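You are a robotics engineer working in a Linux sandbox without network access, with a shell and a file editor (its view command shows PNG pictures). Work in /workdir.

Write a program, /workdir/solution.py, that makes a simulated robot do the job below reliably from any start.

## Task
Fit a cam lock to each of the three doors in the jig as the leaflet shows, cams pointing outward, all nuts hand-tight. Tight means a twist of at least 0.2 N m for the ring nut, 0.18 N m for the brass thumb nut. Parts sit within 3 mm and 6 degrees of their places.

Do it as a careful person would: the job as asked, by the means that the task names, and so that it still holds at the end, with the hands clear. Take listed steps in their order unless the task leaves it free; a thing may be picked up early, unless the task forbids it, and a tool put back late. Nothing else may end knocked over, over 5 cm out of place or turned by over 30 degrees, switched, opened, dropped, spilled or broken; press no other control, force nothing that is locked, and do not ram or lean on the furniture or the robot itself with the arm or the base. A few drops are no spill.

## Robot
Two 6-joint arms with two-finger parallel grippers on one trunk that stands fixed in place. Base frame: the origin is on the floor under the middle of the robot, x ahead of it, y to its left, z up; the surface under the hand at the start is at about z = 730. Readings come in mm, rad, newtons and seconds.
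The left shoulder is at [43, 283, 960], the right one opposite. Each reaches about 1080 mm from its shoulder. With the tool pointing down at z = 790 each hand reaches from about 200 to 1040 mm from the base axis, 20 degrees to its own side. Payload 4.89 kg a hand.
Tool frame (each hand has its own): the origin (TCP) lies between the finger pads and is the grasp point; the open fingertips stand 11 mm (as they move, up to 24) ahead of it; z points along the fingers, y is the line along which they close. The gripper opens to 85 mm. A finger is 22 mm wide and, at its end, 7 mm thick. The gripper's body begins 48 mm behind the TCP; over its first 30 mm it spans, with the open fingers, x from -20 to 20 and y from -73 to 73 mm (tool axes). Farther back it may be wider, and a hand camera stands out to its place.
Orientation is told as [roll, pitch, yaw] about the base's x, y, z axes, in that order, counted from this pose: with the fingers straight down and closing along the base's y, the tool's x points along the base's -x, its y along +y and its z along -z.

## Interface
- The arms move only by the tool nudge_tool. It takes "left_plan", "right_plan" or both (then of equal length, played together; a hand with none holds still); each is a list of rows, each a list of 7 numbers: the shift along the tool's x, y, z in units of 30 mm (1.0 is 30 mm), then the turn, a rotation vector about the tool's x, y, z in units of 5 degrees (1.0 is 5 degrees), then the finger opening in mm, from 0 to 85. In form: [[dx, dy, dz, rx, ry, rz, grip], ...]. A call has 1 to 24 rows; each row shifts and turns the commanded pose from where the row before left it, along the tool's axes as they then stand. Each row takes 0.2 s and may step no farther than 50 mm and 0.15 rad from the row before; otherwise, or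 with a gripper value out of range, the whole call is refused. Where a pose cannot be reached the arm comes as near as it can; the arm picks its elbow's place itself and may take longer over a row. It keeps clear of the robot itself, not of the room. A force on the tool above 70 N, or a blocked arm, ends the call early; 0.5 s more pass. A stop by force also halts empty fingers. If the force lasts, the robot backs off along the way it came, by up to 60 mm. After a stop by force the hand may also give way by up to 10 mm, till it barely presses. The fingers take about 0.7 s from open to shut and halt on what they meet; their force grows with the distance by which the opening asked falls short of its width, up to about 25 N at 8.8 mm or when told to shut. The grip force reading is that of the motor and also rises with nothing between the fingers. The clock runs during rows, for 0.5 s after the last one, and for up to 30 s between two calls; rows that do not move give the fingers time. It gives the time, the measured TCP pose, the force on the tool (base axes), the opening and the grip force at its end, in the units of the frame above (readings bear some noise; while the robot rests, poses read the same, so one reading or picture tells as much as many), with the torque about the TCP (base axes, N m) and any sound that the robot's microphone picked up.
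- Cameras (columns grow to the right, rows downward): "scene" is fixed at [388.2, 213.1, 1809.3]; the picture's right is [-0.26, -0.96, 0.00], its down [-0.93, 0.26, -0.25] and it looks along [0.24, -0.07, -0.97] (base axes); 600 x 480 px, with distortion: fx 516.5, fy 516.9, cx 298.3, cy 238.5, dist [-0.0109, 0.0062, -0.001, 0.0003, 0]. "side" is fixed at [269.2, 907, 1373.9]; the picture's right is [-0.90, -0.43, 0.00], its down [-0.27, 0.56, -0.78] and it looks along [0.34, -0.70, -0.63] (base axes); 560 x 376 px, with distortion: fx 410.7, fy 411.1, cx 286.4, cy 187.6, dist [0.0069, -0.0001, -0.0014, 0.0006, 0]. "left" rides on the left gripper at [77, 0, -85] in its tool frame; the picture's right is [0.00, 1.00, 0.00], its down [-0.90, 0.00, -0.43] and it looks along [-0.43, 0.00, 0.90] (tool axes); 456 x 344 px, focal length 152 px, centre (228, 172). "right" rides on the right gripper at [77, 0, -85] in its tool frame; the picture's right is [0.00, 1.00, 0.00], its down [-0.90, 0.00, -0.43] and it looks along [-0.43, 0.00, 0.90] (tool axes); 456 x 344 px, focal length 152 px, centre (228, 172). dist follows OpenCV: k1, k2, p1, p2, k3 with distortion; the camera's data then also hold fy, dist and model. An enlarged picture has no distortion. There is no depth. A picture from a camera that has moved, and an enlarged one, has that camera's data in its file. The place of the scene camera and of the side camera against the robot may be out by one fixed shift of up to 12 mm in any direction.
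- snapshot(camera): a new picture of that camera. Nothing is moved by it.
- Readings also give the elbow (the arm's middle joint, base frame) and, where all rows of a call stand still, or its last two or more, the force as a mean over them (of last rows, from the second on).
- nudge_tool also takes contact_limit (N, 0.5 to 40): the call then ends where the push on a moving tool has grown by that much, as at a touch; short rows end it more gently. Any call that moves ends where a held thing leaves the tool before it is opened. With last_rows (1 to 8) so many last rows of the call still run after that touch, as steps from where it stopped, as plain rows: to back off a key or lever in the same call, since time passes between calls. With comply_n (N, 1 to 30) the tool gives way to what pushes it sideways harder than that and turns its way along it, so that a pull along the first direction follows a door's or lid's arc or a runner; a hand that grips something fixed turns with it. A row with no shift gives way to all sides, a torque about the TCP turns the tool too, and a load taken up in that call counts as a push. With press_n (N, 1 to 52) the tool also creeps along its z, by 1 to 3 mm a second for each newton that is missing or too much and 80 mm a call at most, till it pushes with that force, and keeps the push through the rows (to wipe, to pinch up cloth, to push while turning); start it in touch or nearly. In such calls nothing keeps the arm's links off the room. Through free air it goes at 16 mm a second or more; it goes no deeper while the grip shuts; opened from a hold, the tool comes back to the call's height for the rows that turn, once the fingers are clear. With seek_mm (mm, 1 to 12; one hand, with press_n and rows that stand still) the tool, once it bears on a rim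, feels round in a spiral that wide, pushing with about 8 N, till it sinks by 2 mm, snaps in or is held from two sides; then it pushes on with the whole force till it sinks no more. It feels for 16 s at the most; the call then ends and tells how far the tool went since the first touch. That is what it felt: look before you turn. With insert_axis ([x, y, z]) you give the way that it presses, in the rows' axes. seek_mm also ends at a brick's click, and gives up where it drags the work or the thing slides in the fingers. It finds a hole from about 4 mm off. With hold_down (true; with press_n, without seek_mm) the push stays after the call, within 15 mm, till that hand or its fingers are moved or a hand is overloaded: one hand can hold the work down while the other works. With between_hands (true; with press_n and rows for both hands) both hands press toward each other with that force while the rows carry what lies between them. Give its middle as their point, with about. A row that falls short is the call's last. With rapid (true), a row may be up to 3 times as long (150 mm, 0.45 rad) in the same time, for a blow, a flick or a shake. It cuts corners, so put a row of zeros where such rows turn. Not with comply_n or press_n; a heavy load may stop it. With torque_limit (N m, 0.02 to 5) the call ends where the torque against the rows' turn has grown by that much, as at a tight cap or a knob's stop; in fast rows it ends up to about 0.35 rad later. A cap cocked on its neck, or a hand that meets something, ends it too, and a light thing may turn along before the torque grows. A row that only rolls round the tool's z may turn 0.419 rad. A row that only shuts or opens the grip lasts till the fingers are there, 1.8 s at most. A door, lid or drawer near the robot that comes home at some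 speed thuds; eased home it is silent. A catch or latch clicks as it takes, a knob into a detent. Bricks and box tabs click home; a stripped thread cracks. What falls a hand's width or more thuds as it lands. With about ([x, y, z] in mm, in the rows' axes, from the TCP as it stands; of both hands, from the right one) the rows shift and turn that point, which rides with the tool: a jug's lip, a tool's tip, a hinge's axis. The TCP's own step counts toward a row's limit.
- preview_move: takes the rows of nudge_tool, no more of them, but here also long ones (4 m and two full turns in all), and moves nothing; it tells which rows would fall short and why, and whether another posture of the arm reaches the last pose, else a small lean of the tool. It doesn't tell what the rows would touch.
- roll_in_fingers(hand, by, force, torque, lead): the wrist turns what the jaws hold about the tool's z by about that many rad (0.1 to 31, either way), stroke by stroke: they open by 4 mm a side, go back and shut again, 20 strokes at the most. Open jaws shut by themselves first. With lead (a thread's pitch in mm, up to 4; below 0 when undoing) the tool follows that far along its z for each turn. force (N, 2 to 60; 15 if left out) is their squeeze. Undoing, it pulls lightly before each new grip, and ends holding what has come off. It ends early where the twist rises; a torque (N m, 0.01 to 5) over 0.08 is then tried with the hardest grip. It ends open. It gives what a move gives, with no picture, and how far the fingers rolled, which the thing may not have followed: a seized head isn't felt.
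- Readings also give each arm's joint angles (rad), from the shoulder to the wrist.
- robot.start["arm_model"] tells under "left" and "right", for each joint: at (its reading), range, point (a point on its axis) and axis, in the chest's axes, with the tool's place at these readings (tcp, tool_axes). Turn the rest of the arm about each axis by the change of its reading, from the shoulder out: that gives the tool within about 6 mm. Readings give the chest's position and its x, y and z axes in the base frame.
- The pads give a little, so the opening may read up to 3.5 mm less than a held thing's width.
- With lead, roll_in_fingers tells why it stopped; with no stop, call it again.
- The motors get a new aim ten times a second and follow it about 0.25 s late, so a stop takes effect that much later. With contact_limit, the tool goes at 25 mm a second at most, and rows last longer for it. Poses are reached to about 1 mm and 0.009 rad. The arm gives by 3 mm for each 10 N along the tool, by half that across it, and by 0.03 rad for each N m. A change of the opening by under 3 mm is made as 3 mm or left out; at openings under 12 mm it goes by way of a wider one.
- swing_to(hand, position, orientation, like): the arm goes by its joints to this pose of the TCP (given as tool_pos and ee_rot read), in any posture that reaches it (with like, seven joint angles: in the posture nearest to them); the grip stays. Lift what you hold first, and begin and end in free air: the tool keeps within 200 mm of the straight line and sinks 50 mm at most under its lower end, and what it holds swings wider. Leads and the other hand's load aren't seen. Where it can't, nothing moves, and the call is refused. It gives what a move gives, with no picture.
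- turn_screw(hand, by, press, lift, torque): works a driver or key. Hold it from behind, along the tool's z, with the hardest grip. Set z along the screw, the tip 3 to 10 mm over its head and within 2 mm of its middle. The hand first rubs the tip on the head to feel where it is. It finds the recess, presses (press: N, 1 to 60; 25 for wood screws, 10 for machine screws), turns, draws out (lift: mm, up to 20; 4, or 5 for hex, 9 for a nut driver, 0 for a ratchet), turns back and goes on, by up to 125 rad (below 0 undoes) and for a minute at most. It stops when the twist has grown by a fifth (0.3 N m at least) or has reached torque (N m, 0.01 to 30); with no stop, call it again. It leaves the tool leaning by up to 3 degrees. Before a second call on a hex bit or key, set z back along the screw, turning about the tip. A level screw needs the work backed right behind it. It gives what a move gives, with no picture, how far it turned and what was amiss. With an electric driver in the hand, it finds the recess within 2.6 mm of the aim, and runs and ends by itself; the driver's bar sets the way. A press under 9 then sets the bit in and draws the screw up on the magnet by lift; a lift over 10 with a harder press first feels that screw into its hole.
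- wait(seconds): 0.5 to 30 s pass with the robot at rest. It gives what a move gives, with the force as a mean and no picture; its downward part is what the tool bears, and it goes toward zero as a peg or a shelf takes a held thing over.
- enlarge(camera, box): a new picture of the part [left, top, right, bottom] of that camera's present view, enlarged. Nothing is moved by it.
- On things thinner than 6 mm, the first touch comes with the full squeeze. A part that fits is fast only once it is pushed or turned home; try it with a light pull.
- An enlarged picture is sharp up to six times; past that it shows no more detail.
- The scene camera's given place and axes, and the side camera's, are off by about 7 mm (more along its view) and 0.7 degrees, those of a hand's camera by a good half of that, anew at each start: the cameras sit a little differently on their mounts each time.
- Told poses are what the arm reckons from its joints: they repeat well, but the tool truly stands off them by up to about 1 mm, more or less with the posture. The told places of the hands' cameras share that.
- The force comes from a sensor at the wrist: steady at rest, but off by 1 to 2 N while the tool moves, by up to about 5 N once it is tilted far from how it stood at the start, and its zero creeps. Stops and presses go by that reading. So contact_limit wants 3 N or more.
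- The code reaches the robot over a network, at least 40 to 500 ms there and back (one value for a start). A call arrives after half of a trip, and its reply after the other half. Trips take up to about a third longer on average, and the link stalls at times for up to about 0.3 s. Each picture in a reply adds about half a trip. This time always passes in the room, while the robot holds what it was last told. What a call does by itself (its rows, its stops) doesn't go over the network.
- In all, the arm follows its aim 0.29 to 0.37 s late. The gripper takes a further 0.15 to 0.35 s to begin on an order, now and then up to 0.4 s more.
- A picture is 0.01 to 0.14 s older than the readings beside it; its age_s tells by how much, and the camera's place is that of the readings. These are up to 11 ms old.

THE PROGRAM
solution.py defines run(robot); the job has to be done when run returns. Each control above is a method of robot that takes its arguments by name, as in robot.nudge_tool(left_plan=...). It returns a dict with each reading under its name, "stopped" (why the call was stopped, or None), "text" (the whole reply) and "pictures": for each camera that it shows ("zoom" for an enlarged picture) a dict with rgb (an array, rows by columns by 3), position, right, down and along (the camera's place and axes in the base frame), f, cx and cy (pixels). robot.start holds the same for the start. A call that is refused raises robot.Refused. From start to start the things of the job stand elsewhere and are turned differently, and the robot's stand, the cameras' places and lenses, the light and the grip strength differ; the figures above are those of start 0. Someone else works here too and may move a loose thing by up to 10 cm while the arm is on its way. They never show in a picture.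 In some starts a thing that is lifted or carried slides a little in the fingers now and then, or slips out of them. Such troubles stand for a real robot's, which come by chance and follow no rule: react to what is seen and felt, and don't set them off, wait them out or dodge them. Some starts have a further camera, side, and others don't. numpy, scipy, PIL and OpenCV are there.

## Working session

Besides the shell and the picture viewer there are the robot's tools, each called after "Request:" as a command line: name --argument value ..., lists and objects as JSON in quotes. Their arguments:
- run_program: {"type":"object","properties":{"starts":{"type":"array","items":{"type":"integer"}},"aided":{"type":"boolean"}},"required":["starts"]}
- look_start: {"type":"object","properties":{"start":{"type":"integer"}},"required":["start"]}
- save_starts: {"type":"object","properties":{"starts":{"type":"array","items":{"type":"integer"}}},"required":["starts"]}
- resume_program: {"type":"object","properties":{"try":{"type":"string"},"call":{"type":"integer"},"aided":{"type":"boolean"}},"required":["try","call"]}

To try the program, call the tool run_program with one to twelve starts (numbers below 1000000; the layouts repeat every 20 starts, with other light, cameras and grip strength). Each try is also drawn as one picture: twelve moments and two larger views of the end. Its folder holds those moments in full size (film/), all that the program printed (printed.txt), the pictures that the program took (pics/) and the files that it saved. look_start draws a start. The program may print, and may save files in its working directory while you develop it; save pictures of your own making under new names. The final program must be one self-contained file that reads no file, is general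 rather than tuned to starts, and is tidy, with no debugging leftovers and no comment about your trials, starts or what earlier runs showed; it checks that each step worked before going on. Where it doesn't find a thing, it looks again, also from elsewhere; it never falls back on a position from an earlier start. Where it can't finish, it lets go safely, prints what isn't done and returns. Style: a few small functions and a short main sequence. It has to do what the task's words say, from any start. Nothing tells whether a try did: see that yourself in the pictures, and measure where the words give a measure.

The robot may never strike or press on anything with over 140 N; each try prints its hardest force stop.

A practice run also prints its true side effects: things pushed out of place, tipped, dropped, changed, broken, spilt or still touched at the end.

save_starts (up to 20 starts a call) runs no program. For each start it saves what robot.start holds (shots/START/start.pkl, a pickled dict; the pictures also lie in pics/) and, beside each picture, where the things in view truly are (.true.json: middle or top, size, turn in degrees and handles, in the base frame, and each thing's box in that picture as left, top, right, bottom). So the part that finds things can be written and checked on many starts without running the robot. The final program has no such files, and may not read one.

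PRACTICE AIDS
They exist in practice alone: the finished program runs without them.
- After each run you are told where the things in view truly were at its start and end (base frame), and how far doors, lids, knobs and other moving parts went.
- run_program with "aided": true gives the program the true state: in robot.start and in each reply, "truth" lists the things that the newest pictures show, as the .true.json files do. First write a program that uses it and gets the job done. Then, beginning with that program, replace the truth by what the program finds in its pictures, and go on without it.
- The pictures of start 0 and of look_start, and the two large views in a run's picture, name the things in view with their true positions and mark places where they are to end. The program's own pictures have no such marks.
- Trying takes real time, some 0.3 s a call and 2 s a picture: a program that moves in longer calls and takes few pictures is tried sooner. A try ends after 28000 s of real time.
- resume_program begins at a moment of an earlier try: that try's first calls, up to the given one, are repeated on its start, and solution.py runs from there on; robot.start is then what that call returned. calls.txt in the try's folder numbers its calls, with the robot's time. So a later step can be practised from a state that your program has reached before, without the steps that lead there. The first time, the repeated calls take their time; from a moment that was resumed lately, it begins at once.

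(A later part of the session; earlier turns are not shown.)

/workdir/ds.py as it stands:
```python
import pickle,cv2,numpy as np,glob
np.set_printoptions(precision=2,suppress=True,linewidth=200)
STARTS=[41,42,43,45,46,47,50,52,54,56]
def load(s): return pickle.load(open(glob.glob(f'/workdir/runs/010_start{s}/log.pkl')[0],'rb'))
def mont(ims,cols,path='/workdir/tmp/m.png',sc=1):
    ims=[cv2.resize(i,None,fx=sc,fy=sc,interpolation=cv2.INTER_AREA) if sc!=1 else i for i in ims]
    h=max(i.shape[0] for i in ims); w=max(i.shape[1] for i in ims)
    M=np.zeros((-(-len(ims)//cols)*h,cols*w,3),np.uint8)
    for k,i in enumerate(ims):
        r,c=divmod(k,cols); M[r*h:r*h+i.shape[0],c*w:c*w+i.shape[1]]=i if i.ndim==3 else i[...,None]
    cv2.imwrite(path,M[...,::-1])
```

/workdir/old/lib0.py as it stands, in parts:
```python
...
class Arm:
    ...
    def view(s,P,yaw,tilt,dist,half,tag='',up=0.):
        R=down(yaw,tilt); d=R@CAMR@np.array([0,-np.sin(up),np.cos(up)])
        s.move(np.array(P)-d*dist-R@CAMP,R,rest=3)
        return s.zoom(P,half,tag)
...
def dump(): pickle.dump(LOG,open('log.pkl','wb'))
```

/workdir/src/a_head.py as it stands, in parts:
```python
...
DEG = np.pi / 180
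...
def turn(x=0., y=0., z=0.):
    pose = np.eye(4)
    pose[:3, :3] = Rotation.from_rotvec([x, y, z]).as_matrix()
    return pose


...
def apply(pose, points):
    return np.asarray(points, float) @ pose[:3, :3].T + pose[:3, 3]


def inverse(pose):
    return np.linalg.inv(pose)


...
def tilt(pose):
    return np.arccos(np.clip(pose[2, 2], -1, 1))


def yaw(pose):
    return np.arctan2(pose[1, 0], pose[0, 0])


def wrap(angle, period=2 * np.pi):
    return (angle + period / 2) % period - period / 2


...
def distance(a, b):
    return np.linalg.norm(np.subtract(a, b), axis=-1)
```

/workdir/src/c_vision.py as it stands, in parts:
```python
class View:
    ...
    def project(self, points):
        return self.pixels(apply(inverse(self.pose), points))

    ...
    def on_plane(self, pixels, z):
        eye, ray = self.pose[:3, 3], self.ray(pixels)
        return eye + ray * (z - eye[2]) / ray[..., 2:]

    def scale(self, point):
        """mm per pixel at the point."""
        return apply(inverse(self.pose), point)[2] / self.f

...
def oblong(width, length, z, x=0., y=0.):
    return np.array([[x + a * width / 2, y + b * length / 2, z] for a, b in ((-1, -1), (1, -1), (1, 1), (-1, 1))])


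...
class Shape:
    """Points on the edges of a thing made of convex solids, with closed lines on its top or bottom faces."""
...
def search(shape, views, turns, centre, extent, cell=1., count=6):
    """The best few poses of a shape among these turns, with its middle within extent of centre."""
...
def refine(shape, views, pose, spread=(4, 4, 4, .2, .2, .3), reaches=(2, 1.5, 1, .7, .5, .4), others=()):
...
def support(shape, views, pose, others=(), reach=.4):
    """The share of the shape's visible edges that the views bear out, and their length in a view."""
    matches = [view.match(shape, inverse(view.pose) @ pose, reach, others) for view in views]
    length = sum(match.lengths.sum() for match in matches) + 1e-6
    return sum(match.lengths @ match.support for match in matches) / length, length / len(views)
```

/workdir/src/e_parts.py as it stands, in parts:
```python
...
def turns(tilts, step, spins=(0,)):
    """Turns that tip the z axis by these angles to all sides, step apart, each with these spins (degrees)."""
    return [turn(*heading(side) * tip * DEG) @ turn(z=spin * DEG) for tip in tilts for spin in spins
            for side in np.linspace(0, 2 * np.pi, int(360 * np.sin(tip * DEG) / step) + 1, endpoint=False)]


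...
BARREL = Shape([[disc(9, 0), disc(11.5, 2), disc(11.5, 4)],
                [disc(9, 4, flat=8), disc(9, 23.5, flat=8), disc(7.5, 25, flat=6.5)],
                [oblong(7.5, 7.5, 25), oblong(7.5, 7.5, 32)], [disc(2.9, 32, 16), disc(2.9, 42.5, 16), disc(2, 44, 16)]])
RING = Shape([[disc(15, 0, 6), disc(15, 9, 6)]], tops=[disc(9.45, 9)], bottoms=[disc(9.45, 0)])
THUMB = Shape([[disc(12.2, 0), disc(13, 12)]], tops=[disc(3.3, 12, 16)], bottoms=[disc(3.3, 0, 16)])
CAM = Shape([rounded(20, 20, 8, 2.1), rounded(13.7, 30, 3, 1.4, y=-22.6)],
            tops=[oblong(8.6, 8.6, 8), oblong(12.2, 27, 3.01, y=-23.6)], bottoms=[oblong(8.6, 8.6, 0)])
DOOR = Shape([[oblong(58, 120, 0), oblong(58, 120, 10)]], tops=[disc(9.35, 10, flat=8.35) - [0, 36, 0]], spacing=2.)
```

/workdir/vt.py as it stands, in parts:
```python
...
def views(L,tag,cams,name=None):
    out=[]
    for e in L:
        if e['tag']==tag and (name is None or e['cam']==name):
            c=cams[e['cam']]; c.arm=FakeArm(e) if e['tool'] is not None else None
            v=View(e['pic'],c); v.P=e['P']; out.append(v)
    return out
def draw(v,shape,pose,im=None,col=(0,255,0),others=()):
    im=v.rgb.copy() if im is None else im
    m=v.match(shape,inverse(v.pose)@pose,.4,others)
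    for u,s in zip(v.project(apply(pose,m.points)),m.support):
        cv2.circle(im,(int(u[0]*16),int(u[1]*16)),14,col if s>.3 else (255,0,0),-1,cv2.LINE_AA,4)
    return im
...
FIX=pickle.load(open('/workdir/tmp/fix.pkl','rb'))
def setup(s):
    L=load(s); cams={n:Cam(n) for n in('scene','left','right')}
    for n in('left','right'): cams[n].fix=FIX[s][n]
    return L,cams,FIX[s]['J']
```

```bash
cd /workdir && cat > t7.py <<'E'
from vt import *
K={'barrel':(BARREL,turns([0],8,range(0,180,30))+turns([35,52,67,83,98],9),180),'ring':(RING,turns([0,15,30,45],15,range(0,60,12)),60),
   'thumb':(THUMB,turns([0,15,30,45,60],15),360),'cam':(CAM,turns([0],8,range(0,360,6)),360)}
def spots(view,scale):
    size=np.sqrt(np.abs(view.edges)); sharp=np.maximum(size-.7*cv2.GaussianBlur(size,(0,0),2.5)-view.floor/4,0); strength=sharp/(sharp+view.floor/2)
    bl=lambda a:cv2.GaussianBlur(a.astype(np.float32),(0,0),7/scale)
    ang=np.angle(view.edges)
    c=(bl(strength)-np.hypot(bl(strength*np.cos(ang)),bl(strength*np.sin(ang))))/scale
    pk=np.argwhere((c==ndimage.maximum_filter(c,int(16/scale)))&(c>.16))
    return pk[:,::-1],c[pk[:,0],pk[:,1]],c
for s in map(int,sys.argv[1:]):
    L,cams,J=setup(s); cams['scene'].fix=FIX[s]['scene']; T=[t for t in L[0]['truth'] if 'door' not in t['name']]; C=np.array([t['centre'] for t in T]); t0=time.time(); out=[]
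    for v in views(L,'scenetile',cams):
        pk,val,c=spots(v,v.scale(v.P))
        for u,a in zip(pk,val):
            P=v.on_plane(u,746)
            if np.abs(P-v.P)[0]>80 or np.abs(P-v.P)[1]>70: continue
            if (np.abs(apply(inverse(J),P)[:2])<[150,73]).all(): continue
            R={}
            for n,(sh,tu,_) in K.items():
                e=min(sh.radius*.8,20)
                q=max([refine(sh,[v],q,(3,3,3,.15,.15,.3),(2,1.5,1,.7)) for q in search(sh,[v],tu,P,(e,e,0),1.,3)],key=lambda q:support(sh,[v],q,reach=.6)[0]); R[n]=(q,*support(sh,[v],q,reach=.6))
            d=distance(v.project(C),u)*v.scale(P); k=d.argmin(); tr=[n for n in K if n in T[k]['name']][0] if d[k]<22 else None
            b=max(R,key=lambda n:R[n][1]); o=sorted(R,key=lambda n:-R[n][1])[1]
            err=distance(v.project(apply(R[b][0],K[b][0].middle)),v.project(C[k]))*v.scale(P)
            if tr is None: out.append('F%s%.2f'%(b[0],R[b][1]))
            elif b!=tr or err>3: out.append('\n  WRONG %s as %s err %.0f %s\n'%(tr,b,err,{n:round(R[n][1],2) for n in R}))
            else: out.append('%s%.2f/%.2f(%+d)'%(b[0],R[b][1],R[o][1],tilt(R[b][0])/DEG-T[k]['tilt']))
    print(s,round(time.time()-t0),' '.join(o for o in out if o[0]!='F'),'| false',sorted([o for o in out if o[0]=='F'],key=lambda o:o[2:])[::-1][:5],flush=True)
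E
python3 t7.py 41 43 45 46 47 > tmp/a.txt & python3 t7.py 50 52 54 56 > tmp/b.txt; wait; cat tmp/a.txt tmp/b.txt
```

```text
41 47 t0.46/0.24(+0) t0.39/0.27(+8) t0.70/0.23(+11) r0.57/0.23(+0) r0.81/0.32(+12) r0.57/0.29(+0) c0.59/0.25(+3) c0.61/0.28(+3) r0.74/0.30(+0) r0.72/0.30(-10) t0.72/0.21(-10) c0.57/0.23(+2) b0.33/0.21(+0) b0.57/0.35(+0) | false ['Fc0.57', 'Fc0.44', 'Fc0.44', 'Fc0.34', 'Fb0.34']
43 49 t0.76/0.22(+12) 
  WRONG barrel as cam err 33 {'barrel': np.float64(0.21), 'ring': np.float64(0.26), 'thumb': np.float64(0.27), 'cam': np.float64(0.35)}
 t0.75/0.25(+17) r0.87/0.35(+9) 
  WRONG cam as cam err 19 {'barrel': np.float64(0.3), 'ring': np.float64(0.24), 'thumb': np.float64(0.23), 'cam': np.float64(0.4)}
 c0.59/0.29(+2) c0.57/0.27(+2) t0.63/0.24(+0) t0.63/0.24(+0) 
  WRONG thumb as thumb err 7 {'barrel': np.float64(0.18), 'ring': np.float64(0.2), 'thumb': np.float64(0.38), 'cam': np.float64(0.27)}
 b0.31/0.28(+1) 
  WRONG barrel as thumb err 11 {'barrel': np.float64(0.23), 'ring': np.float64(0.2), 'thumb': np.float64(0.27), 'cam': np.float64(0.26)}
 r0.86/0.33(+10) c0.58/0.26(+1) b0.68/0.39(+0) r0.65/0.29(+0) r0.65/0.27(+0) | false ['Fc0.50', 'Fc0.49', 'Fc0.47', 'Fc0.39', 'Fc0.34']
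45 42 r0.63/0.31(+0) r0.63/0.31(+0) t0.82/0.22(+13) 
  WRONG thumb as thumb err 4 {'barrel': np.float64(0.18), 'ring': np.float64(0.2), 'thumb': np.float64(0.32), 'cam': np.float64(0.23)}
 r0.88/0.37(+7) c0.58/0.30(+8) c0.54/0.41(+6) c0.56/0.28(+7) c0.56/0.28(+7) c0.56/0.30(+7) t0.76/0.21(+13) c0.56/0.32(+7) r0.87/0.34(+9) b0.57/0.34(+0) t0.85/0.19(+12) b0.47/0.34(+0) b0.57/0.39(+0) | false ['Fc0.39', 'Fc0.37', 'Fc0.37', 'Fc0.37', 'Fb0.37']
46 42 t0.39/0.32(+8) r0.67/0.38(+0) r0.67/0.38(+0) r0.67/0.35(+0) r0.67/0.35(+0) t0.71/0.22(+1) b0.31/0.31(-10) b0.52/0.32(+0) 
  WRONG thumb as barrel err 34 {'barrel': np.float64(0.24), 'ring': np.float64(0.21), 'thumb': np.float64(0.2), 'cam': np.float64(0.2)}
 
  WRONG ring as ring err 3 {'barrel': np.float64(0.19), 'ring': np.float64(0.57), 'thumb': np.float64(0.25), 'cam': np.float64(0.23)}
 c0.49/0.29(+3) c0.50/0.31(+2) 
  WRONG cam as thumb err 8 {'barrel': np.float64(0.24), 'ring': np.float64(0.21), 'thumb': np.float64(0.76), 'cam': np.float64(0.39)}
 c0.50/0.38(+2) t0.38/0.32(+8) c0.52/0.33(+4) 
  WRONG cam as cam err 18 {'barrel': np.float64(0.27), 'ring': np.float64(0.2), 'thumb': np.float64(0.37), 'cam': np.float64(0.42)}
 
  WRONG barrel as ring err 19 {'barrel': np.float64(0.28), 'ring': np.float64(0.29), 'thumb': np.float64(0.29), 'cam': np.float64(0.26)}
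 | false ['Ft0.61', 'Ft0.56', 'Ft0.52', 'Ft0.52', 'Ft0.52']
47 28 t0.47/0.25(+0) t0.47/0.24(+0) 
  WRONG cam as cam err 14 {'barrel': np.float64(0.23), 'ring': np.float64(0.2), 'thumb': np.float64(0.34), 'cam': np.float64(0.39)}
 t0.67/0.22(+1) t0.67/0.22(+1) r0.62/0.29(+0) 
  WRONG cam as cam err 18 {'barrel': np.float64(0.28), 'ring': np.float64(0.21), 'thumb': np.float64(0.21), 'cam': np.float64(0.43)}
 c0.52/0.25(+1) t0.74/0.21(+1) t0.73/0.21(+1) b0.52/0.33(+0) r0.67/0.32(+1) r0.68/0.33(+5) b0.39/0.26(+0) b0.39/0.23(+0) r0.69/0.26(+1) b0.32/0.31(+0) c0.52/0.28(+2) c0.50/0.31(+3) c0.53/0.29(+1) | false ['Ft0.60', 'Ft0.54', 'Ft0.41', 'Fb0.33', 'Fc0.29']
50 50 c0.52/0.30(+0) t0.45/0.31(+0) t0.46/0.29(+0) 
  WRONG cam as cam err 20 {'barrel': np.float64(0.28), 'ring': np.float64(0.18), 'thumb': np.float64(0.23), 'cam': np.float64(0.42)}
 c0.53/0.26(+0) r0.70/0.35(+2) r0.70/0.34(+2) r0.75/0.35(+1) r0.75/0.35(+1) t0.73/0.22(+0) t0.77/0.21(+0) t0.77/0.21(+0) r0.55/0.26(+0) r0.55/0.24(+0) 
  WRONG ring as thumb err 26 {'barrel': np.float64(0.14), 'ring': np.float64(0.16), 'thumb': np.float64(0.25), 'cam': np.float64(0.16)}
 c0.53/0.30(+1) b0.45/0.30(+0) c0.51/0.31(+2) 
  WRONG barrel as thumb err 7 {'barrel': np.float64(0.34), 'ring': np.float64(0.27), 'thumb': np.float64(0.37), 'cam': np.float64(0.27)}
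 c0.52/0.29(+1) b0.37/0.26(+0) 
  WRONG barrel as thumb err 7 {'barrel': np.float64(0.35), 'ring': np.float64(0.25), 'thumb': np.float64(0.35), 'cam': np.float64(0.26)}
 b0.35/0.34(+0) | false ['Ft0.54', 'Ft0.53', 'Ft0.49', 'Fc0.44', 'Fc0.40']
52 82 t0.74/0.23(+13) t0.75/0.22(+9) t0.74/0.23(+13) r0.76/0.33(+14) r0.76/0.31(+8) b0.32/0.25(+0) c0.57/0.41(+2) c0.57/0.28(+2) r0.47/0.23(+0) r0.47/0.23(+0) c0.57/0.30(+2) c0.57/0.29(+2) c0.57/0.25(+2) c0.57/0.26(+2) b0.65/0.37(+0) b0.32/0.21(+1) | false ['Ft0.44', 'Fc0.38', 'Fb0.36', 'Fb0.36', 'Fc0.36']
54 51 t0.42/0.30(+8) 
  WRONG thumb as thumb err 8 {'barrel': np.float64(0.21), 'ring': np.float64(0.22), 'thumb': np.float64(0.23), 'cam': np.float64(0.19)}
 
  WRONG barrel as barrel err 17 {'barrel': np.float64(0.31), 'ring': np.float64(0.25), 'thumb': np.float64(0.26), 'cam': np.float64(0.21)}
 r0.78/0.39(+18) r0.77/0.39(+13) r0.78/0.39(+2) r0.78/0.39(+14) t0.72/0.36(+24) t0.80/0.20(+14) r0.72/0.37(+0) c0.59/0.32(+2) t0.50/0.29(+0) b0.54/0.34(+0) c0.57/0.35(+2) c0.58/0.35(+4) 
  WRONG cam as cam err 20 {'barrel': np.float64(0.27), 'ring': np.float64(0.22), 'thumb': np.float64(0.26), 'cam': np.float64(0.42)}
 
  WRONG cam as cam err 20 {'barrel': np.float64(0.28), 'ring': np.float64(0.22), 'thumb': np.float64(0.23), 'cam': np.float64(0.43)}
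 b0.39/0.31(+0) b0.39/0.25(+0) | false ['Ft0.66', 'Ft0.62', 'Ft0.60', 'Ft0.57', 'Ft0.54']
56 31 r0.77/0.34(+15) r0.77/0.32(+18) r0.75/0.33(+17) r0.76/0.32(+14) t0.81/0.22(+13) b0.29/0.21(+1) r0.78/0.34(+17) r0.78/0.34(+17) t0.84/0.23(+12) t0.48/0.25(+0) t0.48/0.24(+0) c0.55/0.31(+2) c0.54/0.29(+1) c0.55/0.26(+1) 
  WRONG cam as cam err 20 {'barrel': np.float64(0.25), 'ring': np.float64(0.23), 'thumb': np.float64(0.2), 'cam': np.float64(0.41)}
 b0.53/0.31(+0) c0.51/0.29(+1) b0.39/0.24(+1) 
  WRONG cam as cam err 20 {'barrel': np.float64(0.24), 'ring': np.float64(0.24), 'thumb': np.float64(0.26), 'cam': np.float64(0.43)}
 | false ['Ft0.59', 'Ft0.59', 'Ft0.58', 'Ft0.56', 'Ft0.47']
```

```bash
cd /workdir && cat > t2.py <<'E'
from vt import *
K={'barrel':(BARREL,turns([0],8,range(0,180,15))+turns([35,52,67,83,98],9),180),'ring':(RING,turns([0,15,30,45],15,range(0,60,12)),60),
   'thumb':(THUMB,turns([0,15,30,45,60],15),360),'cam':(CAM,turns([0],8,range(0,360,6)),360)}
def locate(name,V,P):
    shape,T,_=K[name]
    c=[refine(shape,V,p) for p in search(shape,V,T,P,(9,9,10),count=4)]
    best=max(c,key=lambda p:support(shape,V,p)[0]); 
    if name=='barrel':
        best=max([refine(shape,V,best@turn(z=a*DEG),reaches=(1,.7,.5,.4)) for a in range(0,180,30)],key=lambda p:support(shape,V,p)[0])
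    return best,support(shape,V,best)[0]
R=[]
for s in map(int,sys.argv[2:]):
    L,cams,J=setup(s); T=sorted(L[0]['truth'],key=lambda t:t['centre'][1])
    for k,t in enumerate(T):
        V=views(L,'close %d %s'%(k,t['name']),cams)
        if not V: continue
        name=[n for n in K if n in t['name']][0]
        p,sc=locate(name,V,V[0].P); shape=K[name][0]
        alt=support(shape,V,refine(shape,V,p@turn(z=90*DEG),reaches=(.7,.5,.4)))[0] if name=='barrel' else 0
        R.append(dict(s=s,k=k,name=name,d=apply(p,shape.middle)-t['centre'],tilt=t['tilt'],dt=tilt(p)/DEG-t['tilt'],dy=wrap(yaw(p)/DEG-t['yaw'],K[name][2]) if t['tilt']==0 and name!='thumb' else 0,sc=sc,alt=alt,pose=p,
                      wrong={n:locate(n,V,V[0].P)[1] for n in K if n!=name and k%3==0}))
pickle.dump(R,open(sys.argv[1],'wb'))
E
cat > t2s.py <<'E'
from ds import *
R=pickle.load(open('tmp/a.pkl','rb'))+pickle.load(open('tmp/b.pkl','rb'))
for n in('barrel','ring','thumb','cam'):
    for flat in(True,False):
        X=[r for r in R if r['name']==n and (r['tilt']==0)==flat]
        if X: print(n,'flat' if flat else 'tilted',len(X),'d',np.mean([r['d'] for r in X],0),np.std([r['d'] for r in X],0),'dt',np.sort(np.abs([r['dt'] for r in X]))[[len(X)//2,-3,-2,-1]],'dy',np.sort(np.abs([r['dy'] for r in X]))[[len(X)//2,-2,-1]],'sc',np.sort([r['sc'] for r in X])[[0,1,2,len(X)//2]], np.sort([r['sc']-r['alt'] for r in X])[:4] if n=='barrel' else '')
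    print('   as wrong',np.sort([r['wrong'][n] for r in R if n in r['wrong']])[-4:])
for r in R:
    if np.abs(r['d']).max()>1.8 or abs(r['dt'])>4 or abs(r['dy'])>3: print(r['s'],r['k'],r['name'],r['d'],r['tilt'],round(r['dt'],1),round(r['dy'],1),round(r['sc'],2))
E
export OMP_NUM_THREADS=1; python3 t2.py tmp/a.pkl 41 42 43 45 46 & python3 t2.py tmp/b.pkl 47 50 52 54 56; wait; python3 t2s.py
```

```text
barrel flat 14 d [-0.74 -0.51 -0.66] [1.88 1.94 1.51] dt [ 0.18  0.26  0.37 70.78] dy [ 0.42  1.49 86.54] sc [0.1  0.42 0.47 0.54] [0.   0.08 0.09 0.09]
barrel tilted 16 d [-0.12 -0.07 -0.25] [0.69 0.36 0.38] dt [0.51 0.59 0.61 0.68] dy [0 0 0] sc [0.32 0.36 0.37 0.43] [0.   0.01 0.01 0.02]
   as wrong [0.17 0.17 0.19 0.21]
ring flat 20 d [-0.11  0.15  0.38] [0.47 0.45 0.4 ] dt [0.91 1.28 1.46 1.47] dy [0.26 0.82 1.07] sc [0.52 0.52 0.53 0.62] 
ring tilted 10 d [-0.15  0.04 -0.33] [0.52 0.39 0.58] dt [0.39 0.65 0.68 1.07] dy [0 0 0] sc [0.41 0.47 0.59 0.64] 
   as wrong [0.19 0.2  0.2  0.23]
thumb flat 21 d [-0.08  0.09 -0.24] [0.6  0.44 0.27] dt [0.94 1.37 2.14 2.27] dy [0 0 0] sc [0.5  0.5  0.51 0.61] 
thumb tilted 9 d [-0.27  0.05 -0.15] [0.68 0.51 0.3 ] dt [0.31 0.68 0.68 0.82] dy [0 0 0] sc [0.37 0.44 0.46 0.53] 
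   as wrong [0.25 0.25 0.27 0.27]
cam flat 30 d [-0.07  0.02 -0.39] [0.47 0.44 0.38] dt [1.33 1.85 1.9  1.94] dy [0.21 0.53 0.66] sc [0.47 0.5  0.5  0.59] 
   as wrong [0.16 0.16 0.17 0.19]
41 7 barrel [-7.31 -7.3  -5.97] 0 70.8 -86.5 0.1
```

```bash
cd /workdir
cat > t8.py <<'E'
from vt import *
for s in STARTS:
    L,cams,J=setup(s); cams['scene'].fix=FIX[s]['scene']; V=views(L,'scenetile',cams); v=views(L,'overview',cams)[0]
    cs=[t for t in L[0]['truth'] if 'cam' in t['name']]; C=np.mean([t['centre'] for t in cs],0); C[2]=738
    if s==42: cams['scene'].fix=np.eye(4); V=[v]
    best=None
    for w in range(196,213,4):
        for l in range(232,249,4):
            sh=Shape([],tops=[oblong(l,w,0)],spacing=4)
            q=search(sh,[v],turns([0],1,range(-20,21,2)),C+[-40,0,0],(50,40,0),3.,1)[0]; q=refine(sh,V,q,(5,5,.01,.001,.001,.05),(5,4,3,2,1.5))
            sc=support(sh,V,q,reach=1.5)[0]
            if best is None or sc>best[0]: best=(round(sc,2),l,w,(q[:3,3]-C).round(),round(yaw(q)/DEG))
    D=[t for t in L[0]['truth'] if 'pigeon' in t['name']]; VD=views(L,'door',cams); o=[]
    for k,t in enumerate(D):
        W=VD[2*k:2*k+2]; q=max([refine(DOOR,W,q,(4,4,4,.1,.1,.1),(4,3,2,1,.7,.5)) for q in search(DOOR,W,turns([0],1,range(0,360,4)),W[0].P+[3,4,-2],(12,12,8),2.,3)],key=lambda q:support(DOOR,W,q,reach=.6)[0])
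        o.append('%s y%.1f t%.1f s%.2f'%((apply(q,DOOR.middle)-t['centre']).round(1),wrap(yaw(q)/DEG-t['yaw'],360),tilt(q)/DEG,support(DOOR,W,q,reach=.6)[0]))
    print(s,best,*o)
mont([draw(w,DOOR,q) for w in W],2,sc=1.6)
E
python3 t8.py
```

```text
41 (np.float64(0.51), 240, 200, array([-36.,  -1.,  -0.]), 0) [ 0.2  0.7 -1.6] y0.1 t0.2 s0.75 [ 0.3  0.7 -1.1] y0.1 t0.3 s0.76 [-0.3  0.7 -1.9] y0.0 t0.4 s0.73
42 (np.float64(0.53), 244, 204, array([-45.,   1.,  -0.]), 1) [ 0.   0.3 -1.7] y0.4 t0.1 s0.72 [-0.3  0.2 -1.3] y0.4 t0.1 s0.76 [-0.5  0.4 -1.6] y0.4 t0.4 s0.74
43 (np.float64(0.59), 240, 200, array([-35.,   0.,  -0.]), 1) [ 1.6 -0.2 -1.1] y-0.3 t0.2 s0.78 [ 1.  -0.4 -0.6] y-0.3 t0.6 s0.77 [ 1.   0.  -1.4] y-0.3 t0.1 s0.78
45 (np.float64(0.67), 236, 200, array([-33.,   3.,   0.]), -2) [-0.8 -0.6 -0.9] y0.4 t0.4 s0.70 [-0.4 -0.5 -0.8] y0.5 t0.6 s0.65 [-0.3  0.1 -1.3] y0.4 t0.5 s0.70
46 (np.float64(0.7), 240, 200, array([-32.,   2.,  -0.]), 0) [ 0.7 -0.4 -1. ] y0.3 t0.3 s0.72 [ 0.1  0.1 -1.5] y0.3 t0.9 s0.75 [ 0.7 -0.3 -1.1] y0.3 t0.3 s0.74
47 (np.float64(0.63), 240, 200, array([-33.,   0.,   0.]), 0) [ 0.7 -0.2 -1.7] y-0.1 t0.1 s0.63 [ 0.6 -0.9 -1.3] y-0.0 t0.2 s0.74 [-0.1 -0.3 -2. ] y-0.1 t0.3 s0.61
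50 (np.float64(0.66), 240, 200, array([-35.,   1.,  -0.]), 0) [-1.1  0.1 -1.6] y0.1 t0.1 s0.68 [-0.6  0.4 -1.5] y0.2 t1.5 s0.70 [-1.  -0.3 -2. ] y0.1 t0.2 s0.72
52 (np.float64(0.63), 240, 200, array([-34.,   1.,   0.]), 0) [ 0.3  0.2 -1.6] y0.2 t0.1 s0.74 [-0.   0.4 -1.3] y0.2 t0.7 s0.75 [-0.2  0.7 -0.9] y0.2 t0.8 s0.71
54 (np.float64(0.72), 240, 200, array([-35.,   1.,  -0.]), -1) [ 0.6  0.6 -1.1] y0.0 t0.4 s0.69 [ 0.4 -0.6 -0.2] y0.2 t0.5 s0.74 [ 0.3  0.  -0.9] y0.1 t0.1 s0.65
56 (np.float64(0.64), 240, 200, array([-34.,  -0.,  -0.]), 0) [-0.3 -0.2 -1.9] y0.1 t0.4 s0.73 [-0.5  0.2 -1.8] y0.1 t0.2 s0.80 [-0.1  0.4 -2. ] y0.1 t0.6 s0.74
```

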